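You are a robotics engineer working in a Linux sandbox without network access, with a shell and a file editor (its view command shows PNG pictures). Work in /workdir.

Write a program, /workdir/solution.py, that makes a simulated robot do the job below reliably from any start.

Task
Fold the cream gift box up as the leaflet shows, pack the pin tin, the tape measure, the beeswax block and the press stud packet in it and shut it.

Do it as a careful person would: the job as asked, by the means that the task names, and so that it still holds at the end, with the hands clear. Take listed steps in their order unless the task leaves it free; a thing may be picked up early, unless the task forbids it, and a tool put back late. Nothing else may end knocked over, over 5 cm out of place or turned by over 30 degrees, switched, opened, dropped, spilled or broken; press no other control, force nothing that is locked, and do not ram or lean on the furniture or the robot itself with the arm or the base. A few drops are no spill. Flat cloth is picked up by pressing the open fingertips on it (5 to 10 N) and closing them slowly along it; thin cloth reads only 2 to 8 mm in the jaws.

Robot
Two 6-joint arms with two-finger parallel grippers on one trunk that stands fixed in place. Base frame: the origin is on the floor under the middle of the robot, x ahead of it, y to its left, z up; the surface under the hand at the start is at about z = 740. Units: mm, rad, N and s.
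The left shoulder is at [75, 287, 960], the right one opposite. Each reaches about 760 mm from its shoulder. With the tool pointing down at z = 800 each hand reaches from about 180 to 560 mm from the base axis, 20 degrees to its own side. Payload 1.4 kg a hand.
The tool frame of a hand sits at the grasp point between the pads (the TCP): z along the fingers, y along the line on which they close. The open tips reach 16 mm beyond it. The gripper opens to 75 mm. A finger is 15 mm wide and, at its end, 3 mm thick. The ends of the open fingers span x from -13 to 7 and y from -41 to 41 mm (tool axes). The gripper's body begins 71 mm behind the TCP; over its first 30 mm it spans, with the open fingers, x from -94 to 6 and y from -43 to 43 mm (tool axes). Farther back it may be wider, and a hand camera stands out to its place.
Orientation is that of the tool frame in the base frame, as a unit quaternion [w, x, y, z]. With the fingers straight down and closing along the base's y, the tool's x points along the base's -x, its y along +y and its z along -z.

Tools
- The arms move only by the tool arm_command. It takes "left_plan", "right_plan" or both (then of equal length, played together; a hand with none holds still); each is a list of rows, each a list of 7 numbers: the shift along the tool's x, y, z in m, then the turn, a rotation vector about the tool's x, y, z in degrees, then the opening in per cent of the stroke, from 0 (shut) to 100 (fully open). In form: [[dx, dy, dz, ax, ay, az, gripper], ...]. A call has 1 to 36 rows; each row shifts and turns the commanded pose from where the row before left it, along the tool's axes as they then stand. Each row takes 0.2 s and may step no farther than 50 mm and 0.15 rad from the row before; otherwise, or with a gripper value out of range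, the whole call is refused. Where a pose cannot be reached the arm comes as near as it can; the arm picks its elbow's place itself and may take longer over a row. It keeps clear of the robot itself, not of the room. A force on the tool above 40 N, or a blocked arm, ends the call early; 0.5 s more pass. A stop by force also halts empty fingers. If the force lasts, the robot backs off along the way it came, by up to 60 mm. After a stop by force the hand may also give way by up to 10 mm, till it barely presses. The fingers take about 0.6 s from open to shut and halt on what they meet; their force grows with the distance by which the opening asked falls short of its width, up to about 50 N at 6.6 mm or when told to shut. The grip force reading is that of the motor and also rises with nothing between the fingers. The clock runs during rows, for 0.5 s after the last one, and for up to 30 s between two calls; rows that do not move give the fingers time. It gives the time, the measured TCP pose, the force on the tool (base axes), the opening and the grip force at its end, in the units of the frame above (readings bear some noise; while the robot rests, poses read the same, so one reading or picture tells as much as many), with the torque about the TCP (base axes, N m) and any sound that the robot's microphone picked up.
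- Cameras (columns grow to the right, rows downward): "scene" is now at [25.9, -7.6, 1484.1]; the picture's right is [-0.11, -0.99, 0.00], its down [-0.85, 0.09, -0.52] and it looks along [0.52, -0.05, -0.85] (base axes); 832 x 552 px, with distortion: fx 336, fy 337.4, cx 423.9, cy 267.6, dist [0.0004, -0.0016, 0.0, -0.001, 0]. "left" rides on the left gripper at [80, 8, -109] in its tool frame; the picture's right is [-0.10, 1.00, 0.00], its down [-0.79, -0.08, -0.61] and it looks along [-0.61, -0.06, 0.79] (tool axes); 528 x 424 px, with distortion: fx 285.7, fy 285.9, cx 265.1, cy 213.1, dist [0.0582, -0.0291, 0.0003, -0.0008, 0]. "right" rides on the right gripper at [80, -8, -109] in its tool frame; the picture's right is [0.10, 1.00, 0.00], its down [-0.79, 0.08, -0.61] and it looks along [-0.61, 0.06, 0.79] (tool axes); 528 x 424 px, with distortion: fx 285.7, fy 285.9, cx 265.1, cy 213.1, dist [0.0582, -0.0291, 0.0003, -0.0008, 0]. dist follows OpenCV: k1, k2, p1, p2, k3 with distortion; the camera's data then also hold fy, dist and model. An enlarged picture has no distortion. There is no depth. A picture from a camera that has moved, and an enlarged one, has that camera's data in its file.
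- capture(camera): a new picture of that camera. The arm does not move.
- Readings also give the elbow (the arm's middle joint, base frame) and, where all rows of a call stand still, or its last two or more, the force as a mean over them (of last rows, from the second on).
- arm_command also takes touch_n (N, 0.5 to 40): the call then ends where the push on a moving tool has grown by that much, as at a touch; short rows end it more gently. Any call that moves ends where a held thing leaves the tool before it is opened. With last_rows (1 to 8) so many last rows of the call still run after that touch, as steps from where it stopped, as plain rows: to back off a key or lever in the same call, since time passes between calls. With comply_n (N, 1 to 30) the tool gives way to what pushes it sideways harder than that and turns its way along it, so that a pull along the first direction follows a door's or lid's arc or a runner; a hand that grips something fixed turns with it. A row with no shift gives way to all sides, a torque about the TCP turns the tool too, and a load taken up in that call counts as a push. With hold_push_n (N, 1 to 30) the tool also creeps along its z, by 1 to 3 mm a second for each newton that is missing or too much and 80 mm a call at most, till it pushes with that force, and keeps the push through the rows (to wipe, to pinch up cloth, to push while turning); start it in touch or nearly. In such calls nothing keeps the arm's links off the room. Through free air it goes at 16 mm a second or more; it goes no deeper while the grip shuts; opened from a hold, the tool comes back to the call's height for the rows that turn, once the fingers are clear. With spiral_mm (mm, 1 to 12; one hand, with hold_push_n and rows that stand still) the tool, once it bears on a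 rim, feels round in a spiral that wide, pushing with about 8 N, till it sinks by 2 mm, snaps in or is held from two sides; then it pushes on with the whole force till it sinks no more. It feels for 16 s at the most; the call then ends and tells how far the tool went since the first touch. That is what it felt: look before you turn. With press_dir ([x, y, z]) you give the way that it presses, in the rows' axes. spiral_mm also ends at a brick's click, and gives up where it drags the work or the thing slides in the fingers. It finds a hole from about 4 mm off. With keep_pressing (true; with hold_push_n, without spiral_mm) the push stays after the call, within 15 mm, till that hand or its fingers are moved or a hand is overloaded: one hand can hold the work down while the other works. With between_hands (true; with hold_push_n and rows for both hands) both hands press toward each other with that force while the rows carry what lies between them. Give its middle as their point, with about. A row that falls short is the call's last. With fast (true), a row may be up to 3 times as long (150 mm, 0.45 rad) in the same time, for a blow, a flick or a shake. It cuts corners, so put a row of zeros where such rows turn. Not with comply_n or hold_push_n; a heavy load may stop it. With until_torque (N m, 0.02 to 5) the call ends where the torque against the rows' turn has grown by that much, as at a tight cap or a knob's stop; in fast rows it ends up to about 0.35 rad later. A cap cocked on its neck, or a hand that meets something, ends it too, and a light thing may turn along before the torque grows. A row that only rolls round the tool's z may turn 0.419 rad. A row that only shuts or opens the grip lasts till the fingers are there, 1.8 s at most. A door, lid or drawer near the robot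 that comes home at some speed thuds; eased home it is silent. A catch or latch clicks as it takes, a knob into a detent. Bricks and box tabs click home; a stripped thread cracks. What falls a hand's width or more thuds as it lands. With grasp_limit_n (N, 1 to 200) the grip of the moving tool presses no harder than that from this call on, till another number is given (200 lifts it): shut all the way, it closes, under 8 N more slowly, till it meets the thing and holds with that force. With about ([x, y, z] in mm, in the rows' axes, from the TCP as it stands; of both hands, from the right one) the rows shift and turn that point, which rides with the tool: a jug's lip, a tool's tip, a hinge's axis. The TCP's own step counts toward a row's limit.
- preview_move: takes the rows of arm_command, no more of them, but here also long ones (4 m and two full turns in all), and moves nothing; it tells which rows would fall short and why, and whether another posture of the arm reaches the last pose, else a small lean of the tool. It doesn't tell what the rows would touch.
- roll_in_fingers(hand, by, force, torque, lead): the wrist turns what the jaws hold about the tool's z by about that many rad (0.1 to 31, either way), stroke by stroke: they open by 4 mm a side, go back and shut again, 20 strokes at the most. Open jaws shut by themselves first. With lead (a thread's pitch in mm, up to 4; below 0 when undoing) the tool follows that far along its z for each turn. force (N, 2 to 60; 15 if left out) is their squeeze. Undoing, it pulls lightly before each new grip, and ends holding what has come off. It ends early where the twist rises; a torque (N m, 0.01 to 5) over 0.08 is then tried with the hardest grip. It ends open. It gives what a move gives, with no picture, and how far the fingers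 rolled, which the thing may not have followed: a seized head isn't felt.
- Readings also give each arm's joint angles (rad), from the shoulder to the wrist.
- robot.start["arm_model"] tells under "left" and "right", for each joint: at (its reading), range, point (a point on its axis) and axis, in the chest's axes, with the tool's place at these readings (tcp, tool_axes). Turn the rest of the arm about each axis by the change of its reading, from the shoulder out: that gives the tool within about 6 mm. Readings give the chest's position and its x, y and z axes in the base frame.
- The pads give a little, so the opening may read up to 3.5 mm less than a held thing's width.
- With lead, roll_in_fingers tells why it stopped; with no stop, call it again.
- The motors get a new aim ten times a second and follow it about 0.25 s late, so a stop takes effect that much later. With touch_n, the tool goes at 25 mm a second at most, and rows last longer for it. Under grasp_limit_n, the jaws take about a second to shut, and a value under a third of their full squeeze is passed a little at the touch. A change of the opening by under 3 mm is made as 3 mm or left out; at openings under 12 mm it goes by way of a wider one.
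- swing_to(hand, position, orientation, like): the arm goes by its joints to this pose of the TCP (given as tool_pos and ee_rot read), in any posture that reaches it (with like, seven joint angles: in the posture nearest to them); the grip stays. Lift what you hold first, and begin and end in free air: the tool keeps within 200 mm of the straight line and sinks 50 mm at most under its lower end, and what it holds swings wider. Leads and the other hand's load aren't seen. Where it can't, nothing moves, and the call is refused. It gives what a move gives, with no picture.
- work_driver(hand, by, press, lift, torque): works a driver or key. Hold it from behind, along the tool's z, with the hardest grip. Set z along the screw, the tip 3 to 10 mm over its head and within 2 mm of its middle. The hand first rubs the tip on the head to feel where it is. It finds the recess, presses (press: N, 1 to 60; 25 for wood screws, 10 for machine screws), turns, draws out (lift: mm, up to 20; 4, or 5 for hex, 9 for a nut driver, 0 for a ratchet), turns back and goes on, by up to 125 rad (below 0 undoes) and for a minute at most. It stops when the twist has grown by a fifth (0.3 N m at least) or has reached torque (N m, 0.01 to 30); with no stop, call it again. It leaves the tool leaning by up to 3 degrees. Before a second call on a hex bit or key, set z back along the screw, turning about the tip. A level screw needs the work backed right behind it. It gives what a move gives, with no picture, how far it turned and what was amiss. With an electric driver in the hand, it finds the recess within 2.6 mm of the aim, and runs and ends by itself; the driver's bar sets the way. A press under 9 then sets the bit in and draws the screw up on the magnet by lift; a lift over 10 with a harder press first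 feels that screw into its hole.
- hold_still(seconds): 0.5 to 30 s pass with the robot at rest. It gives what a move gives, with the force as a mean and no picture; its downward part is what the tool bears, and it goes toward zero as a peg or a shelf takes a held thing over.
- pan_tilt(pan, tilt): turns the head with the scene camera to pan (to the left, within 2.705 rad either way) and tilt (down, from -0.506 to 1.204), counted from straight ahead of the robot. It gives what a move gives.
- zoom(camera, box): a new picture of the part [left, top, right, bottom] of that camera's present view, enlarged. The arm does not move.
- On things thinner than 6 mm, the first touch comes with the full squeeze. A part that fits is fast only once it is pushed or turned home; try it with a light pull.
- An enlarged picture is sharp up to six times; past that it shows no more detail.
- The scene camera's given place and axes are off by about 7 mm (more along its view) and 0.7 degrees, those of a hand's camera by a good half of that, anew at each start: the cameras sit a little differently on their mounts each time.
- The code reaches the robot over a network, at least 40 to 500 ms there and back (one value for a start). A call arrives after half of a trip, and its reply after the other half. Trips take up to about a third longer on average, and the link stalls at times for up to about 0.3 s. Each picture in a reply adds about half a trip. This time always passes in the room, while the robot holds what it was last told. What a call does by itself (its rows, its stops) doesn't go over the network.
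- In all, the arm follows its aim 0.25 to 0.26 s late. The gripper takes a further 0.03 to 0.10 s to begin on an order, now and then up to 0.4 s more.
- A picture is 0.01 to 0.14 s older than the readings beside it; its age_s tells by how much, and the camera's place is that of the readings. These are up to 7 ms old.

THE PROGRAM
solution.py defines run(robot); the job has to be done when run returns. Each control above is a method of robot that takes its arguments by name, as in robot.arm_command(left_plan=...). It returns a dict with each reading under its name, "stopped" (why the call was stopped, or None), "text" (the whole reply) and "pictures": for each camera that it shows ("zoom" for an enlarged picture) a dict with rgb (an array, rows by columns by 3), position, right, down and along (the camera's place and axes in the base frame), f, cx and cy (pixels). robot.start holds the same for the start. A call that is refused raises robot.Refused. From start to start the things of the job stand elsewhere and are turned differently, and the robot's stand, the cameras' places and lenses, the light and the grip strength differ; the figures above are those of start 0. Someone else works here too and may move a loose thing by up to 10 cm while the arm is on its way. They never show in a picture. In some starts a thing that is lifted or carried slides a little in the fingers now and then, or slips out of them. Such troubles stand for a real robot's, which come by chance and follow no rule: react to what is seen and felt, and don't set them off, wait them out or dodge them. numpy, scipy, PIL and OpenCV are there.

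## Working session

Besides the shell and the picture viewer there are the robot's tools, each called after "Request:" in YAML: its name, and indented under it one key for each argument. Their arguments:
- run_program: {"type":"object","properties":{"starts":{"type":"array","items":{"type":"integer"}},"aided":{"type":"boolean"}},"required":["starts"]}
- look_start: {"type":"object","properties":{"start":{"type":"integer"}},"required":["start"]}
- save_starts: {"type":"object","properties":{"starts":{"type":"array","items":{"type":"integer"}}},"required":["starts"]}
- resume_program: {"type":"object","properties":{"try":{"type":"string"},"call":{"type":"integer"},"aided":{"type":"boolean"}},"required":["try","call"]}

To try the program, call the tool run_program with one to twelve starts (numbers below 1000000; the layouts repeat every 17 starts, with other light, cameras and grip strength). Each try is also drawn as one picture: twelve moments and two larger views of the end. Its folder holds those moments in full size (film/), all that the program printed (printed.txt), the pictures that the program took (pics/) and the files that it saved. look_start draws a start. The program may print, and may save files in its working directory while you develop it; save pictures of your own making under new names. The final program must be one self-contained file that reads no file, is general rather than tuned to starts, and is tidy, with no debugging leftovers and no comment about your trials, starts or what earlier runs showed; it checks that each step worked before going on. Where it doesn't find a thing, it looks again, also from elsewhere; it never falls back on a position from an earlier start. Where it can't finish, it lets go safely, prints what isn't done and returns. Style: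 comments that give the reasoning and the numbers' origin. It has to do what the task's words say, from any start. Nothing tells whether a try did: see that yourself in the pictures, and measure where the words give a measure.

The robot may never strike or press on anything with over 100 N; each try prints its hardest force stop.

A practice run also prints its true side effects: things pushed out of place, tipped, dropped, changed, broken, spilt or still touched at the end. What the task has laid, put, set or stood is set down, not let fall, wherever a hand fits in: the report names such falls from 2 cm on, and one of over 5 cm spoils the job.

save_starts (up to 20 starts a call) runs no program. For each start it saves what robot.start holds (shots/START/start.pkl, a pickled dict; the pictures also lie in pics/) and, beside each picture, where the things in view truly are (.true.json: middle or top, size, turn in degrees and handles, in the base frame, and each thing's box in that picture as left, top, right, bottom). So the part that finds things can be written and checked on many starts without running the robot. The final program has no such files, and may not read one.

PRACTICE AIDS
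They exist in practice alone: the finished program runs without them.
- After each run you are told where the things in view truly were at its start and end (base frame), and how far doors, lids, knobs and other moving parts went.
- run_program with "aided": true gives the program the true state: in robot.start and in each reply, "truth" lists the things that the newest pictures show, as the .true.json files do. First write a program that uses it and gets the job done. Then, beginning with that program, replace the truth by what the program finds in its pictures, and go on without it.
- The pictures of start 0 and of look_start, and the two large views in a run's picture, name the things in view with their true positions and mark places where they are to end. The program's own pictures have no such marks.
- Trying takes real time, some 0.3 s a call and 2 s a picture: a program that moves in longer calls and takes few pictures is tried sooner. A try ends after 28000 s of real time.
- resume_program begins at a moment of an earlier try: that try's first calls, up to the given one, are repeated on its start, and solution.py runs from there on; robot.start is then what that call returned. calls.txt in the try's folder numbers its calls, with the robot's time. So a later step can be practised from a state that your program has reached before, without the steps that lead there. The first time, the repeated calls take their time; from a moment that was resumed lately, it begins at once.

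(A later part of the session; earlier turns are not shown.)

Request:
run_program:
  starts: [5110,5111,5112,5113,5114,5115,5116,6803,6806,6807]

```text
start 5110: the program ran to its end; ended at 1388 s after 685 calls; force stops 0; side effects: none; picture: runs/090_start5110/film.png
truly, at the start (base frame, mm): cream gift box middle [388.0, -258.0, 741.0], turned -147.0 degrees; pin tin middle [347.0, 172.0, 749.0], turned -99.0 degrees; cream gift box inside top [389.0, -259.0, 742.0], turned -147.0 degrees; tape measure middle [507.0, -4.0, 750.0], turned 0.0 degrees; beeswax block middle [315.0, 39.0, 749.0], turned 129.0 degrees; press stud packet middle [492.0, 139.0, 749.0], turned 110.0 degrees; cream gift box front wall middle [330.0, -168.0, 741.0], turned to -0.0 degrees (shut 90.0, open 0.0); cream gift box right front ear middle [227.0, -235.0, 741.0], turned to -0.0 degrees (shut 90.0, open 0.0); cream gift box wall top middle [314.0, -142.0, 741.0], turned to -0.0 degrees (shut 90.0, open 0.0); cream gift box right side middle [284.0, -325.0, 741.0], turned to 0.0 degrees (shut 90.0, open 0.0); cream gift box inner wall middle [298.0, -118.0, 741.0], turned to -0.0 degrees (shut 90.0, open 0.0); cream gift box back wall middle [446.0, -348.0, 741.0], turned to -0.0 degrees (shut 90.0, open 0.0); cream gift box left front ear middle [434.0, -101.0, 741.0], turned to -0.0 degrees (shut 90.0, open 0.0); cream gift box left side middle [492.0, -191.0, 741.0], turned to 0.0 degrees (shut 90.0, open 0.0); cream gift box right back ear middle [342.0, -414.0, 741.0], turned to 0.0 degrees (shut 90.0, open 0.0); cream gift box left back ear middle [549.0, -281.0, 741.0], turned to 0.0 degrees (shut 90.0, open 0.0)
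truly, at the end (base frame, mm): cream gift box middle [363.0, -56.0, 741.0], turned 173.0 degrees; tape measure middle [329.0, -28.0, 752.0], turned -63.0 degrees; cream gift box back wall middle [353.0, -136.0, 769.0], turned to 87.9 degrees (shut 90.0, open 0.0); cream gift box wall top middle [372.0, 21.0, 796.0], turned to 88.8 degrees (shut 90.0, open 0.0); cream gift box front wall middle [372.0, 23.0, 769.0], turned to 89.5 degrees (shut 90.0, open 0.0); cream gift box inner wall middle [371.0, 18.0, 769.0], turned to 90.4 degrees (shut 90.0, open 0.0); cream gift box lid flap middle [371.0, 14.0, 766.0], turned to 85.5 degrees (shut 90.0, open 0.0)
truly, parts that move: cream gift box front wall turns from 90 (shut) to 0 (open) degrees: -0 at the start, -4.2 to 90.6 on the way, 89.5 at the end; cream gift box right front ear turns from 90 (shut) to 0 (open) degrees: -0 at the start, -62.9 to 161.5 on the way, 89.6 at the end; cream gift box wall top turns from 90 (shut) to 0 (open) degrees: -0 at the start, -0 to 102.5 on the way, 88.8 at the end; cream gift box right side turns from 90 (shut) to 0 (open) degrees: 0 at the start, 0 to 158.5 on the way, 91.3 at the end; cream gift box inner wall turns from 90 (shut) to 0 (open) degrees: -0 at the start, -0 to 98.4 on the way, 90.4 at the end; cream gift box back wall turns from 90 (shut) to 0 (open) degrees: -0 at the start, -4.1 to 90.5 on the way, 87.9 at the end; cream gift box left front ear turns from 90 (shut) to 0 (open) degrees: -0 at the start, -31 to 162.4 on the way, 89.6 at the end; cream gift box left side turns from 90 (shut) to 0 (open) degrees: 0 at the start, 0 to 150.2 on the way, 90.3 at the end
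The box is folded, packed and shut.

start 5111: the program ran to its end; ended at 1983 s after 1171 calls; force stops 0; side effects: none; picture: runs/090_start5111/film.png
truly, at the start (base frame, mm): cream gift box middle [472.0, -11.0, 741.0], turned -164.0 degrees; pin tin middle [345.0, 363.0, 749.0], turned -165.0 degrees; cream gift box inside top [472.0, -12.0, 742.0], turned -164.0 degrees; tape measure middle [533.0, 329.0, 750.0], turned -32.0 degrees; beeswax block middle [611.0, 355.0, 749.0], turned 113.0 degrees; press stud packet middle [615.0, 272.0, 749.0], turned -83.0 degrees; cream gift box right side middle [353.0, -45.0, 741.0], turned to 0.0 degrees (shut 90.0, open 0.0); cream gift box right front ear middle [323.0, 57.0, 741.0], turned to -0.0 degrees (shut 90.0, open 0.0); cream gift box right back ear middle [383.0, -148.0, 741.0], turned to 0.0 degrees (shut 90.0, open 0.0); cream gift box front wall middle [442.0, 92.0, 741.0], turned to -0.0 degrees (shut 90.0, open 0.0); cream gift box wall top middle [433.0, 121.0, 741.0], turned to -0.0 degrees (shut 90.0, open 0.0); cream gift box inner wall middle [425.0, 149.0, 741.0], turned to -0.0 degrees (shut 90.0, open 0.0); cream gift box back wall middle [502.0, -114.0, 741.0], turned to -0.0 degrees (shut 90.0, open 0.0); cream gift box right lid wing middle [423.0, -249.0, 741.0], turned to 0.0 degrees (shut 90.0, open 0.0); cream gift box lid middle [531.0, -213.0, 741.0], turned to 0.0 degrees (shut 90.0, open 0.0); cream gift box left side middle [590.0, 24.0, 741.0], turned to 0.0 degrees (shut 90.0, open 0.0)
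truly, at the end (base frame, mm): cream gift box middle [370.0, -68.0, 741.0], turned 173.0 degrees; pin tin middle [417.0, -38.0, 751.0], turned 99.0 degrees; cream gift box inside top [370.0, -69.0, 742.0], turned 173.0 degrees; tape measure middle [533.0, 329.0, 750.0], turned -32.0 degrees; beeswax block middle [611.0, 355.0, 749.0], turned 113.0 degrees; press stud packet middle [407.0, -103.0, 751.0], turned 173.0 degrees; cream gift box lid flap middle [335.0, -342.0, 840.0], turned to 56.2 degrees (shut 90.0, open 0.0); cream gift box lid middle [344.0, -267.0, 790.0], turned to -1.3 degrees (shut 90.0, open 0.0); cream gift box right lid wing middle [255.0, -251.0, 811.0], turned to 93.6 degrees (shut 90.0, open 0.0); cream gift box left lid wing middle [435.0, -275.0, 811.0], turned to 93.9 degrees (shut 90.0, open 0.0); cream gift box back wall middle [357.0, -172.0, 752.0], turned to 22.5 degrees (shut 90.0, open 0.0); cream gift box right back ear middle [295.0, -133.0, 768.0], turned to 94.2 degrees (shut 90.0, open 0.0); cream gift box left back ear middle [427.0, -150.0, 768.0], turned to 94.4 degrees (shut 90.0, open 0.0); cream gift box wall top middle [380.0, 9.0, 796.0], turned to 87.4 degrees (shut 90.0, open 0.0); cream gift box front wall middle [381.0, 12.0, 769.0], turned to 89.5 degrees (shut 90.0, open 0.0); cream gift box inner wall middle [380.0, 7.0, 769.0], turned to 91.8 degrees (shut 90.0, open 0.0)
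truly, parts that move: cream gift box right side turns from 90 (shut) to 0 (open) degrees: 0 at the start, -0.2 to 158.3 on the way, 91.3 at the end; cream gift box right front ear turns from 90 (shut) to 0 (open) degrees: -0 at the start, -62.2 to 163.5 on the way, 89.6 at the end; cream gift box right back ear turns from 90 (shut) to 0 (open) degrees: 0 at the start, -62.2 to 161.1 on the way, 94.2 at the end; cream gift box front wall turns from 90 (shut) to 0 (open) degrees: -0 at the start, -4.6 to 90.6 on the way, 89.5 at the end; cream gift box wall top turns from 90 (shut) to 0 (open) degrees: -0 at the start, -0 to 102.8 on the way, 87.4 at the end; cream gift box inner wall turns from 90 (shut) to 0 (open) degrees: -0 at the start, -0 to 106.9 on the way, 91.8 at the end; cream gift box back wall turns from 90 (shut) to 0 (open) degrees: -0 at the start, -3.2 to 90.5 on the way, 22.5 at the end; cream gift box right lid wing turns from 90 (shut) to 0 (open) degrees: 0 at the start, -0.8 to 159.3 on the way, 93.6 at the end
Trying to pack the four things: not packed: beeswax block, tape measure
Trying to pack the four things: not packed: beeswax block, tape measure
Trying to pack the four things: not packed: beeswax block, tape measure
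Trying to pack the four things: not packed: beeswax block, tape measure
Not done: pack the four things; shut the lid

start 5112: the program ran to its end; ended at 1400 s after 716 calls; force stops 0; side effects: none; picture: runs/090_start5112/film.png
truly, at the start (base frame, mm): cream gift box middle [444.0, -202.0, 741.0], turned -177.0 degrees; pin tin middle [348.0, 62.0, 749.0], turned 178.0 degrees; cream gift box inside top [444.0, -203.0, 742.0], turned -177.0 degrees; tape measure middle [510.0, 22.0, 750.0], turned 82.0 degrees; beeswax block middle [268.0, 118.0, 749.0], turned -98.0 degrees; press stud packet middle [431.0, 98.0, 749.0], turned -67.0 degrees; cream gift box right side middle [320.0, -208.0, 741.0], turned to 0.0 degrees (shut 90.0, open 0.0); cream gift box right front ear middle [315.0, -101.0, 741.0], turned to -0.0 degrees (shut 90.0, open 0.0); cream gift box front wall middle [438.0, -95.0, 741.0], turned to -0.0 degrees (shut 90.0, open 0.0); cream gift box right back ear middle [326.0, -314.0, 741.0], turned to 0.0 degrees (shut 90.0, open 0.0); cream gift box wall top middle [437.0, -65.0, 741.0], turned to -0.0 degrees (shut 90.0, open 0.0); cream gift box inner wall middle [436.0, -36.0, 741.0], turned to -0.0 degrees (shut 90.0, open 0.0); cream gift box back wall middle [449.0, -309.0, 741.0], turned to -0.0 degrees (shut 90.0, open 0.0); cream gift box right lid wing middle [340.0, -422.0, 741.0], turned to 0.0 degrees (shut 90.0, open 0.0); cream gift box left side middle [567.0, -196.0, 741.0], turned to 0.0 degrees (shut 90.0, open 0.0); cream gift box left front ear middle [562.0, -89.0, 741.0], turned to -0.0 degrees (shut 90.0, open 0.0)
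truly, at the end (base frame, mm): cream gift box middle [376.0, -65.0, 741.0], turned 173.0 degrees; tape measure middle [343.0, -32.0, 752.0], turned 11.0 degrees; cream gift box back wall middle [366.0, -145.0, 769.0], turned to 87.9 degrees (shut 90.0, open 0.0); cream gift box wall top middle [386.0, 12.0, 796.0], turned to 87.4 degrees (shut 90.0, open 0.0); cream gift box front wall middle [386.0, 14.0, 769.0], turned to 89.5 degrees (shut 90.0, open 0.0); cream gift box inner wall middle [385.0, 9.0, 769.0], turned to 91.8 degrees (shut 90.0, open 0.0); cream gift box lid flap middle [385.0, 5.0, 766.0], turned to 85.5 degrees (shut 90.0, open 0.0)
truly, parts that move: cream gift box right side turns from 90 (shut) to 0 (open) degrees: 0 at the start, 0 to 158.6 on the way, 91.3 at the end; cream gift box right front ear turns from 90 (shut) to 0 (open) degrees: -0 at the start, -63.3 to 163.5 on the way, 89.6 at the end; cream gift box front wall turns from 90 (shut) to 0 (open) degrees: -0 at the start, -4.4 to 90.6 on the way, 89.5 at the end; cream gift box right back ear turns from 90 (shut) to 0 (open) degrees: 0 at the start, -63.2 to 154.2 on the way, 89.6 at the end; cream gift box wall top turns from 90 (shut) to 0 (open) degrees: -0 at the start, -0 to 102.6 on the way, 87.4 at the end; cream gift box inner wall turns from 90 (shut) to 0 (open) degrees: -0 at the start, -0 to 106.6 on the way, 91.8 at the end; cream gift box back wall turns from 90 (shut) to 0 (open) degrees: -0 at the start, -3 to 90.5 on the way, 87.9 at the end; cream gift box right lid wing turns from 90 (shut) to 0 (open) degrees: 0 at the start, -1.1 to 158.4 on the way, 93.4 at the end
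The box is folded, packed and shut.

start 5113: the program ran to its end; ended at 1317 s after 662 calls; force stops 1, the hardest at 40 N; side effects: none; picture: runs/090_start5113/film.png
truly, at the start (base frame, mm): cream gift box middle [393.0, -185.0, 741.0], turned 171.0 degrees; pin tin middle [352.0, 210.0, 749.0], turned 10.0 degrees; cream gift box inside top [393.0, -187.0, 742.0], turned 171.0 degrees; tape measure middle [271.0, 197.0, 750.0], turned -109.0 degrees; beeswax block middle [340.0, 76.0, 749.0], turned 177.0 degrees; press stud packet middle [488.0, 65.0, 749.0], turned 63.0 degrees; cream gift box right side middle [271.0, -166.0, 741.0], turned to 0.0 degrees (shut 90.0, open 0.0); cream gift box back wall middle [377.0, -291.0, 741.0], turned to -0.0 degrees (shut 90.0, open 0.0); cream gift box right back ear middle [255.0, -272.0, 741.0], turned to 0.0 degrees (shut 90.0, open 0.0); cream gift box front wall middle [410.0, -80.0, 741.0], turned to -0.0 degrees (shut 90.0, open 0.0); cream gift box right front ear middle [288.0, -61.0, 741.0], turned to -0.0 degrees (shut 90.0, open 0.0); cream gift box wall top middle [415.0, -50.0, 741.0], turned to -0.0 degrees (shut 90.0, open 0.0); cream gift box left side middle [516.0, -205.0, 741.0], turned to 0.0 degrees (shut 90.0, open 0.0); cream gift box inner wall middle [419.0, -21.0, 741.0], turned to -0.0 degrees (shut 90.0, open 0.0); cream gift box left back ear middle [499.0, -310.0, 741.0], turned to 0.0 degrees (shut 90.0, open 0.0); cream gift box lid middle [361.0, -394.0, 741.0], turned to 0.0 degrees (shut 90.0, open 0.0)
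truly, at the end (base frame, mm): cream gift box middle [365.0, -59.0, 741.0], turned 174.0 degrees; tape measure middle [328.0, -32.0, 752.0], turned -161.0 degrees; press stud packet middle [402.0, -100.0, 751.0], turned -6.0 degrees; cream gift box back wall middle [356.0, -140.0, 769.0], turned to 87.9 degrees (shut 90.0, open 0.0); cream gift box left back ear middle [423.0, -143.0, 768.0], turned to 89.5 degrees (shut 90.0, open 0.0); cream gift box wall top middle [373.0, 18.0, 796.0], turned to 86.8 degrees (shut 90.0, open 0.0); cream gift box front wall middle [373.0, 20.0, 769.0], turned to 89.5 degrees (shut 90.0, open 0.0); cream gift box inner wall middle [372.0, 15.0, 769.0], turned to 92.4 degrees (shut 90.0, open 0.0); cream gift box lid flap middle [372.0, 11.0, 766.0], turned to 85.5 degrees (shut 90.0, open 0.0)
truly, parts that move: cream gift box right side turns from 90 (shut) to 0 (open) degrees: 0 at the start, 0 to 157.9 on the way, 91.3 at the end; cream gift box back wall turns from 90 (shut) to 0 (open) degrees: -0 at the start, -3.9 to 90.5 on the way, 87.9 at the end; cream gift box right back ear turns from 90 (shut) to 0 (open) degrees: 0 at the start, -60.6 to 152.2 on the way, 89.6 at the end; cream gift box front wall turns from 90 (shut) to 0 (open) degrees: -0 at the start, -4.4 to 90.6 on the way, 89.5 at the end; cream gift box right front ear turns from 90 (shut) to 0 (open) degrees: -0 at the start, -60.7 to 164.4 on the way, 89.6 at the end; cream gift box wall top turns from 90 (shut) to 0 (open) degrees: -0 at the start, -0 to 102.4 on the way, 86.8 at the end; cream gift box left side turns from 90 (shut) to 0 (open) degrees: 0 at the start, 0 to 152.9 on the way, 90.5 at the end; cream gift box inner wall turns from 90 (shut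) to 0 (open) degrees: -0 at the start, -0 to 106.7 on the way, 92.4 at the end
Trying to fold up the near side wall: stopped in row 8 (right hand): the force on the tool passed its limit at 40 N (the readings are from after the stop); the commanded pose is now the measured one
The box is folded, packed and shut.

start 5114: the program ran to its end; ended at 1608 s after 741 calls; force stops 0; side effects: none; picture: runs/090_start5114/film.png
truly, at the start (base frame, mm): cream gift box middle [483.0, -303.0, 741.0], turned 168.0 degrees; pin tin middle [528.0, 36.0, 749.0], turned 21.0 degrees; cream gift box inside top [483.0, -304.0, 742.0], turned 168.0 degrees; tape measure middle [499.0, 123.0, 750.0], turned -104.0 degrees; beeswax block middle [403.0, 155.0, 749.0], turned 100.0 degrees; press stud packet middle [610.0, 56.0, 749.0], turned 31.0 degrees; cream gift box right front ear middle [385.0, -173.0, 741.0], turned to -0.0 degrees (shut 90.0, open 0.0); cream gift box right side middle [363.0, -277.0, 741.0], turned to 0.0 degrees (shut 90.0, open 0.0); cream gift box right back ear middle [341.0, -382.0, 741.0], turned to 0.0 degrees (shut 90.0, open 0.0); cream gift box front wall middle [506.0, -198.0, 741.0], turned to -0.0 degrees (shut 90.0, open 0.0); cream gift box wall top middle [512.0, -169.0, 741.0], turned to -0.0 degrees (shut 90.0, open 0.0); cream gift box inner wall middle [518.0, -140.0, 741.0], turned to -0.0 degrees (shut 90.0, open 0.0); cream gift box back wall middle [461.0, -408.0, 741.0], turned to -0.0 degrees (shut 90.0, open 0.0); cream gift box right lid wing middle [327.0, -489.0, 741.0], turned to 0.0 degrees (shut 90.0, open 0.0)
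truly, at the end (base frame, mm): cream gift box middle [357.0, -64.0, 741.0], turned 173.0 degrees; tape measure middle [321.0, -30.0, 752.0], turned 170.0 degrees; cream gift box back wall middle [347.0, -144.0, 769.0], turned to 87.9 degrees (shut 90.0, open 0.0); cream gift box wall top middle [367.0, 12.0, 796.0], turned to 87.7 degrees (shut 90.0, open 0.0); cream gift box front wall middle [367.0, 15.0, 769.0], turned to 89.5 degrees (shut 90.0, open 0.0); cream gift box inner wall middle [366.0, 10.0, 769.0], turned to 91.5 degrees (shut 90.0, open 0.0); cream gift box lid flap middle [366.0, 6.0, 766.0], turned to 85.5 degrees (shut 90.0, open 0.0)
truly, parts that move: cream gift box right front ear turns from 90 (shut) to 0 (open) degrees: -0 at the start, -56.4 to 163.4 on the way, 89.6 at the end; cream gift box right side turns from 90 (shut) to 0 (open) degrees: 0 at the start, 0 to 156.7 on the way, 91.3 at the end; cream gift box right back ear turns from 90 (shut) to 0 (open) degrees: 0 at the start, -56.5 to 151.6 on the way, 89.6 at the end; cream gift box front wall turns from 90 (shut) to 0 (open) degrees: -0 at the start, -4.2 to 90.5 on the way, 89.5 at the end; cream gift box wall top turns from 90 (shut) to 0 (open) degrees: -0 at the start, -0 to 102.2 on the way, 87.7 at the end; cream gift box inner wall turns from 90 (shut) to 0 (open) degrees: -0 at the start, -0 to 106.7 on the way, 91.5 at the end; cream gift box back wall turns from 90 (shut) to 0 (open) degrees: -0 at the start, -3.8 to 90.5 on the way, 87.9 at the end; cream gift box right lid wing turns from 90 (shut) to 0 (open) degrees: 0 at the start, -0.5 to 158.5 on the way, 92.8 at the end
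The box is folded, packed and shut.

start 5115: the program ran to its end; ended at 1320 s after 631 calls; force stops 0; side effects: none; picture: runs/090_start5115/film.png
truly, at the start (base frame, mm): cream gift box middle [478.0, -244.0, 741.0], turned 168.0 degrees; pin tin middle [545.0, 70.0, 749.0], turned 156.0 degrees; cream gift box inside top [478.0, -246.0, 742.0], turned 168.0 degrees; tape measure middle [388.0, 189.0, 750.0], turned 121.0 degrees; beeswax block middle [343.0, 13.0, 749.0], turned 147.0 degrees; press stud packet middle [629.0, 165.0, 749.0], turned 149.0 degrees; cream gift box right side middle [357.0, -219.0, 741.0], turned to 0.0 degrees (shut 90.0, open 0.0); cream gift box right front ear middle [379.0, -115.0, 741.0], turned to -0.0 degrees (shut 90.0, open 0.0); cream gift box right back ear middle [336.0, -323.0, 741.0], turned to 0.0 degrees (shut 90.0, open 0.0); cream gift box front wall middle [500.0, -139.0, 741.0], turned to -0.0 degrees (shut 90.0, open 0.0); cream gift box wall top middle [506.0, -110.0, 741.0], turned to -0.0 degrees (shut 90.0, open 0.0); cream gift box back wall middle [456.0, -349.0, 741.0], turned to -0.0 degrees (shut 90.0, open 0.0); cream gift box inner wall middle [512.0, -81.0, 741.0], turned to -0.0 degrees (shut 90.0, open 0.0); cream gift box left side middle [599.0, -270.0, 741.0], turned to 0.0 degrees (shut 90.0, open 0.0); cream gift box right lid wing middle [323.0, -431.0, 741.0], turned to 0.0 degrees (shut 90.0, open 0.0); cream gift box left front ear middle [621.0, -165.0, 741.0], turned to -0.0 degrees (shut 90.0, open 0.0)
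truly, at the end (base frame, mm): cream gift box middle [358.0, -70.0, 741.0], turned 173.0 degrees; tape measure middle [326.0, -36.0, 752.0], turned 39.0 degrees; cream gift box back wall middle [347.0, -150.0, 769.0], turned to 88.0 degrees (shut 90.0, open 0.0); cream gift box wall top middle [368.0, 7.0, 796.0], turned to 86.4 degrees (shut 90.0, open 0.0); cream gift box front wall middle [368.0, 9.0, 769.0], turned to 89.5 degrees (shut 90.0, open 0.0); cream gift box inner wall middle [367.0, 4.0, 769.0], turned to 92.9 degrees (shut 90.0, open 0.0); cream gift box lid flap middle [367.0, 1.0, 766.0], turned to 85.6 degrees (shut 90.0, open 0.0); cream gift box lid middle [357.0, -75.0, 793.0], turned to 94.3 degrees (shut 90.0, open 0.0)
truly, parts that move: cream gift box right side turns from 90 (shut) to 0 (open) degrees: 0 at the start, -3 to 158.3 on the way, 91.3 at the end; cream gift box right front ear turns from 90 (shut) to 0 (open) degrees: -0 at the start, -62.2 to 162 on the way, 89.6 at the end; cream gift box right back ear turns from 90 (shut) to 0 (open) degrees: 0 at the start, -62.1 to 162.9 on the way, 90.3 at the end; cream gift box front wall turns from 90 (shut) to 0 (open) degrees: -0 at the start, -4.6 to 90.6 on the way, 89.5 at the end; cream gift box wall top turns from 90 (shut) to 0 (open) degrees: -0 at the start, -0 to 102.4 on the way, 86.4 at the end; cream gift box back wall turns from 90 (shut) to 0 (open) degrees: -0 at the start, -0.9 to 90.6 on the way, 88 at the end; cream gift box inner wall turns from 90 (shut) to 0 (open) degrees: -0 at the start, -0 to 106.7 on the way, 92.9 at the end; cream gift box left side turns from 90 (shut) to 0 (open) degrees: 0 at the start, 0 to 149.2 on the way, 89.6 at the end
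The box is folded, packed and shut.

start 5116: the program ran to its end; ended at 1500 s after 635 calls; force stops 1, the hardest at 40 N; side effects: none; picture: runs/090_start5116/film.png
truly, at the start (base frame, mm): cream gift box middle [507.0, -151.0, 741.0], turned 166.0 degrees; pin tin middle [397.0, 346.0, 749.0], turned 56.0 degrees; cream gift box inside top [507.0, -152.0, 742.0], turned 166.0 degrees; tape measure middle [413.0, 259.0, 750.0], turned 92.0 degrees; beeswax block middle [515.0, 148.0, 749.0], turned 62.0 degrees; press stud packet middle [418.0, 163.0, 749.0], turned -55.0 degrees; cream gift box right side middle [388.0, -121.0, 741.0], turned to 0.0 degrees (shut 90.0, open 0.0); cream gift box right front ear middle [414.0, -17.0, 741.0], turned to -0.0 degrees (shut 90.0, open 0.0); cream gift box right back ear middle [362.0, -224.0, 741.0], turned to 0.0 degrees (shut 90.0, open 0.0); cream gift box front wall middle [534.0, -47.0, 741.0], turned to -0.0 degrees (shut 90.0, open 0.0); cream gift box right lid wing middle [344.0, -331.0, 741.0], turned to 0.0 degrees (shut 90.0, open 0.0); cream gift box wall top middle [541.0, -18.0, 741.0], turned to -0.0 degrees (shut 90.0, open 0.0); cream gift box back wall middle [481.0, -255.0, 741.0], turned to -0.0 degrees (shut 90.0, open 0.0); cream gift box inner wall middle [548.0, 11.0, 741.0], turned to -0.0 degrees (shut 90.0, open 0.0); cream gift box lid middle [456.0, -355.0, 741.0], turned to 0.0 degrees (shut 90.0, open 0.0)
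truly, at the end (base frame, mm): cream gift box middle [359.0, -63.0, 741.0], turned 174.0 degrees; tape measure middle [323.0, -34.0, 752.0], turned 11.0 degrees; cream gift box back wall middle [350.0, -143.0, 769.0], turned to 87.9 degrees (shut 90.0, open 0.0); cream gift box wall top middle [368.0, 14.0, 796.0], turned to 87.8 degrees (shut 90.0, open 0.0); cream gift box front wall middle [368.0, 16.0, 769.0], turned to 89.5 degrees (shut 90.0, open 0.0); cream gift box inner wall middle [367.0, 11.0, 769.0], turned to 91.5 degrees (shut 90.0, open 0.0); cream gift box lid flap middle [367.0, 7.0, 766.0], turned to 85.5 degrees (shut 90.0, open 0.0); cream gift box lid middle [358.0, -69.0, 793.0], turned to 94.4 degrees (shut 90.0, open 0.0)
truly, parts that move: cream gift box right side turns from 90 (shut) to 0 (open) degrees: 0 at the start, -0.3 to 157.2 on the way, 91.3 at the end; cream gift box right front ear turns from 90 (shut) to 0 (open) degrees: -0 at the start, -58.2 to 160.4 on the way, 89.6 at the end; cream gift box right back ear turns from 90 (shut) to 0 (open) degrees: 0 at the start, -58.1 to 157.9 on the way, 90.1 at the end; cream gift box front wall turns from 90 (shut) to 0 (open) degrees: -0 at the start, -4.1 to 90.5 on the way, 89.5 at the end; cream gift box right lid wing turns from 90 (shut) to 0 (open) degrees: 0 at the start, -0.6 to 158.8 on the way, 93.4 at the end; cream gift box wall top turns from 90 (shut) to 0 (open) degrees: -0 at the start, -0 to 102.8 on the way, 87.8 at the end; cream gift box back wall turns from 90 (shut) to 0 (open) degrees: -0 at the start, -2.3 to 90.5 on the way, 87.9 at the end; cream gift box inner wall turns from 90 (shut) to 0 (open) degrees: -0 at the start, -0 to 106.5 on the way, 91.5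 at the end
Trying to roll the inner wall over and lock its tabs: stopped in row 3 (left hand): the force on the tool passed its limit at 40 N (the readings are from after the stop); the commanded pose is now the measured one
The box is folded, packed and shut.

start 6803: the program ran to its end; ended at 1703 s after 870 calls; force stops 1, the hardest at 40 N; side effects: none; picture: runs/090_start6803/film.png
truly, at the start (base frame, mm): cream gift box middle [480.0, -363.0, 741.0], turned 164.0 degrees; pin tin middle [583.0, -54.0, 749.0], turned -148.0 degrees; cream gift box inside top [479.0, -365.0, 742.0], turned 164.0 degrees; tape measure middle [390.0, -37.0, 750.0], turned -142.0 degrees; beeswax block middle [491.0, 38.0, 749.0], turned -112.0 degrees; press stud packet middle [460.0, 127.0, 749.0], turned -161.0 degrees; cream gift box right side middle [361.0, -329.0, 741.0], turned to 0.0 degrees (shut 90.0, open 0.0); cream gift box right front ear middle [390.0, -227.0, 741.0], turned to -0.0 degrees (shut 90.0, open 0.0); cream gift box right back ear middle [332.0, -432.0, 741.0], turned to 0.0 degrees (shut 90.0, open 0.0); cream gift box front wall middle [509.0, -260.0, 741.0], turned to -0.0 degrees (shut 90.0, open 0.0); cream gift box back wall middle [450.0, -467.0, 741.0], turned to -0.0 degrees (shut 90.0, open 0.0); cream gift box wall top middle [517.0, -232.0, 741.0], turned to -0.0 degrees (shut 90.0, open 0.0); cream gift box right lid wing middle [311.0, -538.0, 741.0], turned to 0.0 degrees (shut 90.0, open 0.0); cream gift box inner wall middle [525.0, -203.0, 741.0], turned to -0.0 degrees (shut 90.0, open 0.0); cream gift box lid middle [422.0, -566.0, 741.0], turned to 0.0 degrees (shut 90.0, open 0.0); cream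 gift box left side middle [598.0, -397.0, 741.0], turned to 0.0 degrees (shut 90.0, open 0.0)
truly, at the end (base frame, mm): cream gift box middle [369.0, -69.0, 741.0], turned 173.0 degrees; tape measure middle [337.0, -36.0, 752.0], turned 171.0 degrees; beeswax block middle [326.0, -99.0, 751.0], turned 173.0 degrees; press stud packet middle [404.0, -108.0, 751.0], turned 83.0 degrees; cream gift box back wall middle [359.0, -149.0, 769.0], turned to 87.9 degrees (shut 90.0, open 0.0); cream gift box right back ear middle [293.0, -137.0, 768.0], turned to 89.6 degrees (shut 90.0, open 0.0); cream gift box left back ear middle [425.0, -154.0, 768.0], turned to 89.5 degrees (shut 90.0, open 0.0); cream gift box wall top middle [379.0, 8.0, 796.0], turned to 87.8 degrees (shut 90.0, open 0.0); cream gift box right front ear middle [313.0, 16.0, 768.0], turned to 89.6 degrees (shut 90.0, open 0.0); cream gift box front wall middle [379.0, 10.0, 769.0], turned to 89.5 degrees (shut 90.0, open 0.0); cream gift box inner wall middle [379.0, 5.0, 769.0], turned to 91.4 degrees (shut 90.0, open 0.0); cream gift box lid flap middle [378.0, 2.0, 766.0], turned to 85.5 degrees (shut 90.0, open 0.0)
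truly, parts that move: cream gift box right side turns from 90 (shut) to 0 (open) degrees: 0 at the start, -0.7 to 161.3 on the way, 89.6 at the end; cream gift box right front ear turns from 90 (shut) to 0 (open) degrees: -0 at the start, -72.3 to 162.4 on the way, 89.6 at the end; cream gift box right back ear turns from 90 (shut) to 0 (open) degrees: 0 at the start, -72.5 to 144.8 on the way, 89.6 at the end; cream gift box front wall turns from 90 (shut) to 0 (open) degrees: -0 at the start, -4.6 to 90.7 on the way, 89.5 at the end; cream gift box back wall turns from 90 (shut) to 0 (open) degrees: -0 at the start, -3.8 to 90.5 on the way, 87.9 at the end; cream gift box wall top turns from 90 (shut) to 0 (open) degrees: -0 at the start, -0 to 102.9 on the way, 87.8 at the end; cream gift box right lid wing turns from 90 (shut) to 0 (open) degrees: 0 at the start, -0.9 to 159.8 on the way, 93.5 at the end; cream gift box inner wall turns from 90 (shut) to 0 (open) degrees: -0 at the start, -4.1 to 107.1 on the way, 91.4 at the end
Trying to fold up the far side wall: stopped in row 2 (right hand): the force on the tool passed its limit at 40 N (the readings are from after the stop); the commanded pose is now the measured one
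Trying to roll the inner wall over and lock its tabs: the tabs have not clicked into their slots
Trying to roll the inner wall over and lock its tabs: the tabs have not clicked into their slots
The box is folded, packed and shut.

start 6806: the program ran to its end; ended at 1280 s after 640 calls; force stops 0; side effects: none; picture: runs/090_start6806/film.png
truly, at the start (base frame, mm): cream gift box middle [395.0, -215.0, 741.0], turned 170.0 degrees; pin tin middle [324.0, 118.0, 749.0], turned -179.0 degrees; cream gift box inside top [395.0, -217.0, 742.0], turned 170.0 degrees; tape measure middle [354.0, 267.0, 750.0], turned -70.0 degrees; beeswax block middle [441.0, 165.0, 749.0], turned 21.0 degrees; press stud packet middle [475.0, 287.0, 749.0], turned -163.0 degrees; cream gift box right front ear middle [292.0, -89.0, 741.0], turned to -0.0 degrees (shut 90.0, open 0.0); cream gift box right side middle [273.0, -194.0, 741.0], turned to 0.0 degrees (shut 90.0, open 0.0); cream gift box front wall middle [413.0, -110.0, 741.0], turned to -0.0 degrees (shut 90.0, open 0.0); cream gift box wall top middle [418.0, -80.0, 741.0], turned to -0.0 degrees (shut 90.0, open 0.0); cream gift box inner wall middle [423.0, -51.0, 741.0], turned to -0.0 degrees (shut 90.0, open 0.0); cream gift box right back ear middle [255.0, -299.0, 741.0], turned to 0.0 degrees (shut 90.0, open 0.0); cream gift box back wall middle [377.0, -321.0, 741.0], turned to -0.0 degrees (shut 90.0, open 0.0); cream gift box left front ear middle [535.0, -132.0, 741.0], turned to -0.0 degrees (shut 90.0, open 0.0); cream gift box left side middle [517.0, -237.0, 741.0], turned to 0.0 degrees (shut 90.0, open 0.0); cream gift box right lid wing middle [246.0, -407.0, 741.0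], turned to 0.0 degrees (shut 90.0, open 0.0)
truly, at the end (base frame, mm): cream gift box middle [372.0, -70.0, 741.0], turned 172.0 degrees; tape measure middle [339.0, -36.0, 752.0], turned -167.0 degrees; cream gift box back wall middle [361.0, -150.0, 769.0], turned to 87.9 degrees (shut 90.0, open 0.0); cream gift box wall top middle [383.0, 7.0, 796.0], turned to 87.1 degrees (shut 90.0, open 0.0); cream gift box front wall middle [383.0, 9.0, 769.0], turned to 89.5 degrees (shut 90.0, open 0.0); cream gift box inner wall middle [382.0, 4.0, 769.0], turned to 92.2 degrees (shut 90.0, open 0.0); cream gift box lid flap middle [382.0, 1.0, 766.0], turned to 85.5 degrees (shut 90.0, open 0.0); cream gift box lid middle [371.0, -75.0, 793.0], turned to 94.4 degrees (shut 90.0, open 0.0)
truly, parts that move: cream gift box right front ear turns from 90 (shut) to 0 (open) degrees: -0 at the start, -63.2 to 163.5 on the way, 89.6 at the end; cream gift box right side turns from 90 (shut) to 0 (open) degrees: 0 at the start, 0 to 158.6 on the way, 91.3 at the end; cream gift box front wall turns from 90 (shut) to 0 (open) degrees: -0 at the start, -4.2 to 90.6 on the way, 89.5 at the end; cream gift box wall top turns from 90 (shut) to 0 (open) degrees: -0 at the start, -0 to 102.6 on the way, 87.1 at the end; cream gift box inner wall turns from 90 (shut) to 0 (open) degrees: -0 at the start, -0 to 107.5 on the way, 92.2 at the end; cream gift box right back ear turns from 90 (shut) to 0 (open) degrees: 0 at the start, -63.2 to 153.3 on the way, 89.6 at the end; cream gift box back wall turns from 90 (shut) to 0 (open) degrees: -0 at the start, -4 to 90.5 on the way, 87.9 at the end; cream gift box left front ear turns from 90 (shut) to 0 (open) degrees: -0 at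 the start, -30.7 to 163 on the way, 89.6 at the end
The box is folded, packed and shut.

start 6807: the program ran to its end; ended at 1518 s after 736 calls; force stops 1, the hardest at 40 N; side effects: none; picture: runs/090_start6807/film.png
truly, at the start (base frame, mm): cream gift box middle [467.0, -157.0, 741.0], turned -171.0 degrees; pin tin middle [629.0, 119.0, 749.0], turned 33.0 degrees; cream gift box inside top [467.0, -158.0, 742.0], turned -171.0 degrees; tape measure middle [406.0, 159.0, 750.0], turned 128.0 degrees; beeswax block middle [521.0, 103.0, 749.0], turned 46.0 degrees; press stud packet middle [519.0, 200.0, 749.0], turned 127.0 degrees; cream gift box right front ear middle [329.0, -71.0, 741.0], turned to -0.0 degrees (shut 90.0, open 0.0); cream gift box right side middle [345.0, -176.0, 741.0], turned to 0.0 degrees (shut 90.0, open 0.0); cream gift box front wall middle [450.0, -51.0, 741.0], turned to -0.0 degrees (shut 90.0, open 0.0); cream gift box wall top middle [446.0, -21.0, 741.0], turned to -0.0 degrees (shut 90.0, open 0.0); cream gift box inner wall middle [441.0, 8.0, 741.0], turned to -0.0 degrees (shut 90.0, open 0.0); cream gift box right back ear middle [362.0, -281.0, 741.0], turned to 0.0 degrees (shut 90.0, open 0.0); cream gift box back wall middle [484.0, -263.0, 741.0], turned to -0.0 degrees (shut 90.0, open 0.0); cream gift box left front ear middle [572.0, -32.0, 741.0], turned to -0.0 degrees (shut 90.0, open 0.0); cream gift box left side middle [589.0, -137.0, 741.0], turned to 0.0 degrees (shut 90.0, open 0.0); cream gift box right lid wing middle [388.0, -386.0, 741.0], turned to 0.0 degrees (shut 90.0, open 0.0)
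truly, at the end (base frame, mm): cream gift box middle [353.0, -73.0, 741.0], turned 171.0 degrees; pin tin middle [396.0, -52.0, 751.0], turned -50.0 degrees; tape measure middle [321.0, -43.0, 752.0], turned 42.0 degrees; cream gift box back wall middle [340.0, -153.0, 769.0], turned to 88.0 degrees (shut 90.0, open 0.0); cream gift box wall top middle [365.0, 3.0, 796.0], turned to 88.6 degrees (shut 90.0, open 0.0); cream gift box front wall middle [365.0, 5.0, 769.0], turned to 89.5 degrees (shut 90.0, open 0.0); cream gift box inner wall middle [364.0, 0.0, 769.0], turned to 90.6 degrees (shut 90.0, open 0.0); cream gift box lid flap middle [364.0, -3.0, 766.0], turned to 85.6 degrees (shut 90.0, open 0.0)
truly, parts that move: cream gift box right front ear turns from 90 (shut) to 0 (open) degrees: -0 at the start, -43.5 to 162.5 on the way, 89.6 at the end; cream gift box right side turns from 90 (shut) to 0 (open) degrees: 0 at the start, -2.3 to 153.4 on the way, 91.3 at the end; cream gift box front wall turns from 90 (shut) to 0 (open) degrees: -0 at the start, -5.1 to 90.6 on the way, 89.5 at the end; cream gift box wall top turns from 90 (shut) to 0 (open) degrees: -0 at the start, -0 to 103.1 on the way, 88.6 at the end; cream gift box inner wall turns from 90 (shut) to 0 (open) degrees: -0 at the start, -0 to 99.4 on the way, 90.6 at the end; cream gift box right back ear turns from 90 (shut) to 0 (open) degrees: 0 at the start, -44 to 161.3 on the way, 90.9 at the end; cream gift box back wall turns from 90 (shut) to 0 (open) degrees: -0 at the start, -2.8 to 90.6 on the way, 88 at the end; cream gift box left front ear turns from 90 (shut) to 0 (open) degrees: -0 at the start, -38.8 to 163 on the way, 89.6 at the end
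Trying to fold up the far side wall: stopped in row 2 (right hand): the force on the tool passed its limit at 40 N (the readings are from after the stop); the commanded pose is now the measured one
The box is folded, packed and shut.
```

```bash
cd /workdir; cmp solution.py dev/final_d.txt && cmp solution.py runs/090_start5110/solution.py && echo same; cat > /tmp/m.py <<'EOF'
import glob,cv2,numpy as np
rows=[]
for d in sorted(glob.glob('runs/090_start*')):
    n=lambda p:int(p.split('/')[-1].split('_')[0])
    zs=sorted(glob.glob(d+'/pics/*_zoom.png'),key=n)
    ls=sorted(glob.glob(d+'/pics/*_left.png'),key=n)
    after=[z for z in zs if n(z)>n(ls[-1])] or zs[-2:]
    pick=[after[min(1,len(after)-1)],zs[-1]]
    ims=[cv2.putText(cv2.resize(cv2.imread(p),(380,252)),d[-4:]+' '+str(n(p)),(4,18),0,0.6,(0,0,255),2) for p in pick]
    rows.append(np.hstack(ims))
cv2.imwrite('m1.png',np.vstack([np.hstack(rows[i:i+2]) for i in range(0,10,2)]))
d='runs/090_start5111'
ls=sorted(glob.glob(d+'/pics/*_left.png'),key=n)[-12:]
ims=[cv2.putText(cv2.resize(cv2.imread(p),(330,265)),str(n(p)),(4,18),0,0.6,(0,0,255),2) for p in ls]
cv2.imwrite('m2.png',np.vstack([np.hstack(ims[i:i+4]) for i in range(0,12,4)]))
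EOF
python3 /tmp/m.py; sed -n 41,98p dev/p4_items.py; tail -45 runs/090_start5111/calls.txt | awk '{printf "%s:%d%s ", $1,$2,($4=="arm_command"?"":substr($4,1,1))}'
```

```text
same
    def grasp(self, name, leans):
        """The best way to take a thing by its sides with the fingers clear of its neighbours, or None."""
        arm, item, (xy, yaw, _) = self.arms["left"], ITEMS[name], self.items[name]
        radial, choices = arm.radial(xy)[0], []
        sides = [(a, 0) for a in range(0, 360, 15)] if item.round else [(yaw + 90 * k, k % 2) for k in range(4)]
        for facing, crosswise in sides:
            off = (facing - radial + 180) % 360 - 180
            length, width = item.size[::-1] if crosswise else item.size
            fingers = np.array([xy + along * cs(facing) + across * (width / 2 + 13) * cs(facing + 90)
                                for along in (-16, 0, 16) for across in (-1, 1)])
            room = min(outside(ITEMS[other], seen.yaw, *(fingers - seen.xy).T).min()
                       for other, seen in self.items.items() if other != name)
            for rank, lean in enumerate(leans):
                if abs(off) < 100 and room > 0 and all(
                        arm.can(Way(np.r_[xy, TABLE_Z + z], tool(facing, lean))) for z in (GRIP_HEIGHT, 85)):
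                    cost = 3 * max(0, 12 - room) + abs(off) / 10 + 3 * rank + width / 5
                    choices.append(Grasp(cost, radial + off, lean, width, length))
                    break
        return min(choices, default=None)

    def pick(self, name, leans):
        """Take a thing and lift it over its neighbours; gives the grasp, or None if it has to be sought anew."""
        arm = self.arms["left"]
        for _ in range(3):
            grasp, before = self.grasp(name, leans), self.items[name]
            if grasp is None:
                return None
            R, opening = tool(grasp.yaw, grasp.lean), min(75, grasp.width + 20)
            self.go("left", Way(np.r_[before.xy, TABLE_Z + 85], R, 75, NO_PUSH), speed=35, settle=True)
            # Look from close by: it may have been moved while the arm was on its way.
            seen = self.est.find_item(self.picture("left"), ITEMS[name], before.xy, (120, 120), 1)
            if seen is None:
                return None
            self.items[name] = seen
            turned = (seen.yaw - before.yaw + 90) % 180 - 90
            if np.linalg.norm(seen.xy - before.xy) < 12 and abs(turned) < 20:
                break
        else:
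            return None
        R, p = tool(grasp.yaw + turned, grasp.lean), np.r_[seen.xy, TABLE_Z + GRIP_HEIGHT]
        self.go("left", Way(p + 26 * Z, R, opening), speed=15, settle=True)
        self.go("left", Way(p), speed=6, rest=2)
        if arm.pose()[0][2] < p[2] + 7:     # else a finger has come down on it
            self.shut("left", GRIP_FORCE)
            if abs(arm.width - grasp.width) < 9:
                self.holding = arm.width
                self.go("left", Way(p + 28 * Z), speed=8)
                if self.still_held():
                    return grasp
        self.go("left", Way(None, grip=opening), rest=3, squeeze=200)
        self.go("left", Way(p + 80 * Z), speed=15)
        return None

    def still_held(self):
        if self.holding and self.arms["left"].width < self.holding - 8:
            self.holding = None
        return bool(self.holding)

1127:1923 1128:1924c 1129:1927 1130:1927c 1131:1930 1132:1930c 1133:1933 1134:1934 1135:1935 1136:1936 1137:1936c 1138:1939 1139:1939z 1140:1939z 1141:1942 1142:1942c 1143:1946 1144:1946c 1145:1948 1146:1948c 1147:1952 1148:1953 1149:1954 1150:1955 1151:1955c 1152:1958 1153:1958z 1154:1958z 1155:1961 1156:1961c 1157:1965 1158:1965c 1159:1967 1160:1967c 1161:1971 1162:1972 1163:1973 1164:1974 1165:1974c 1166:1975 1167:1976 1168:1977 1169:1979 1170:1980 1171:1983 
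```

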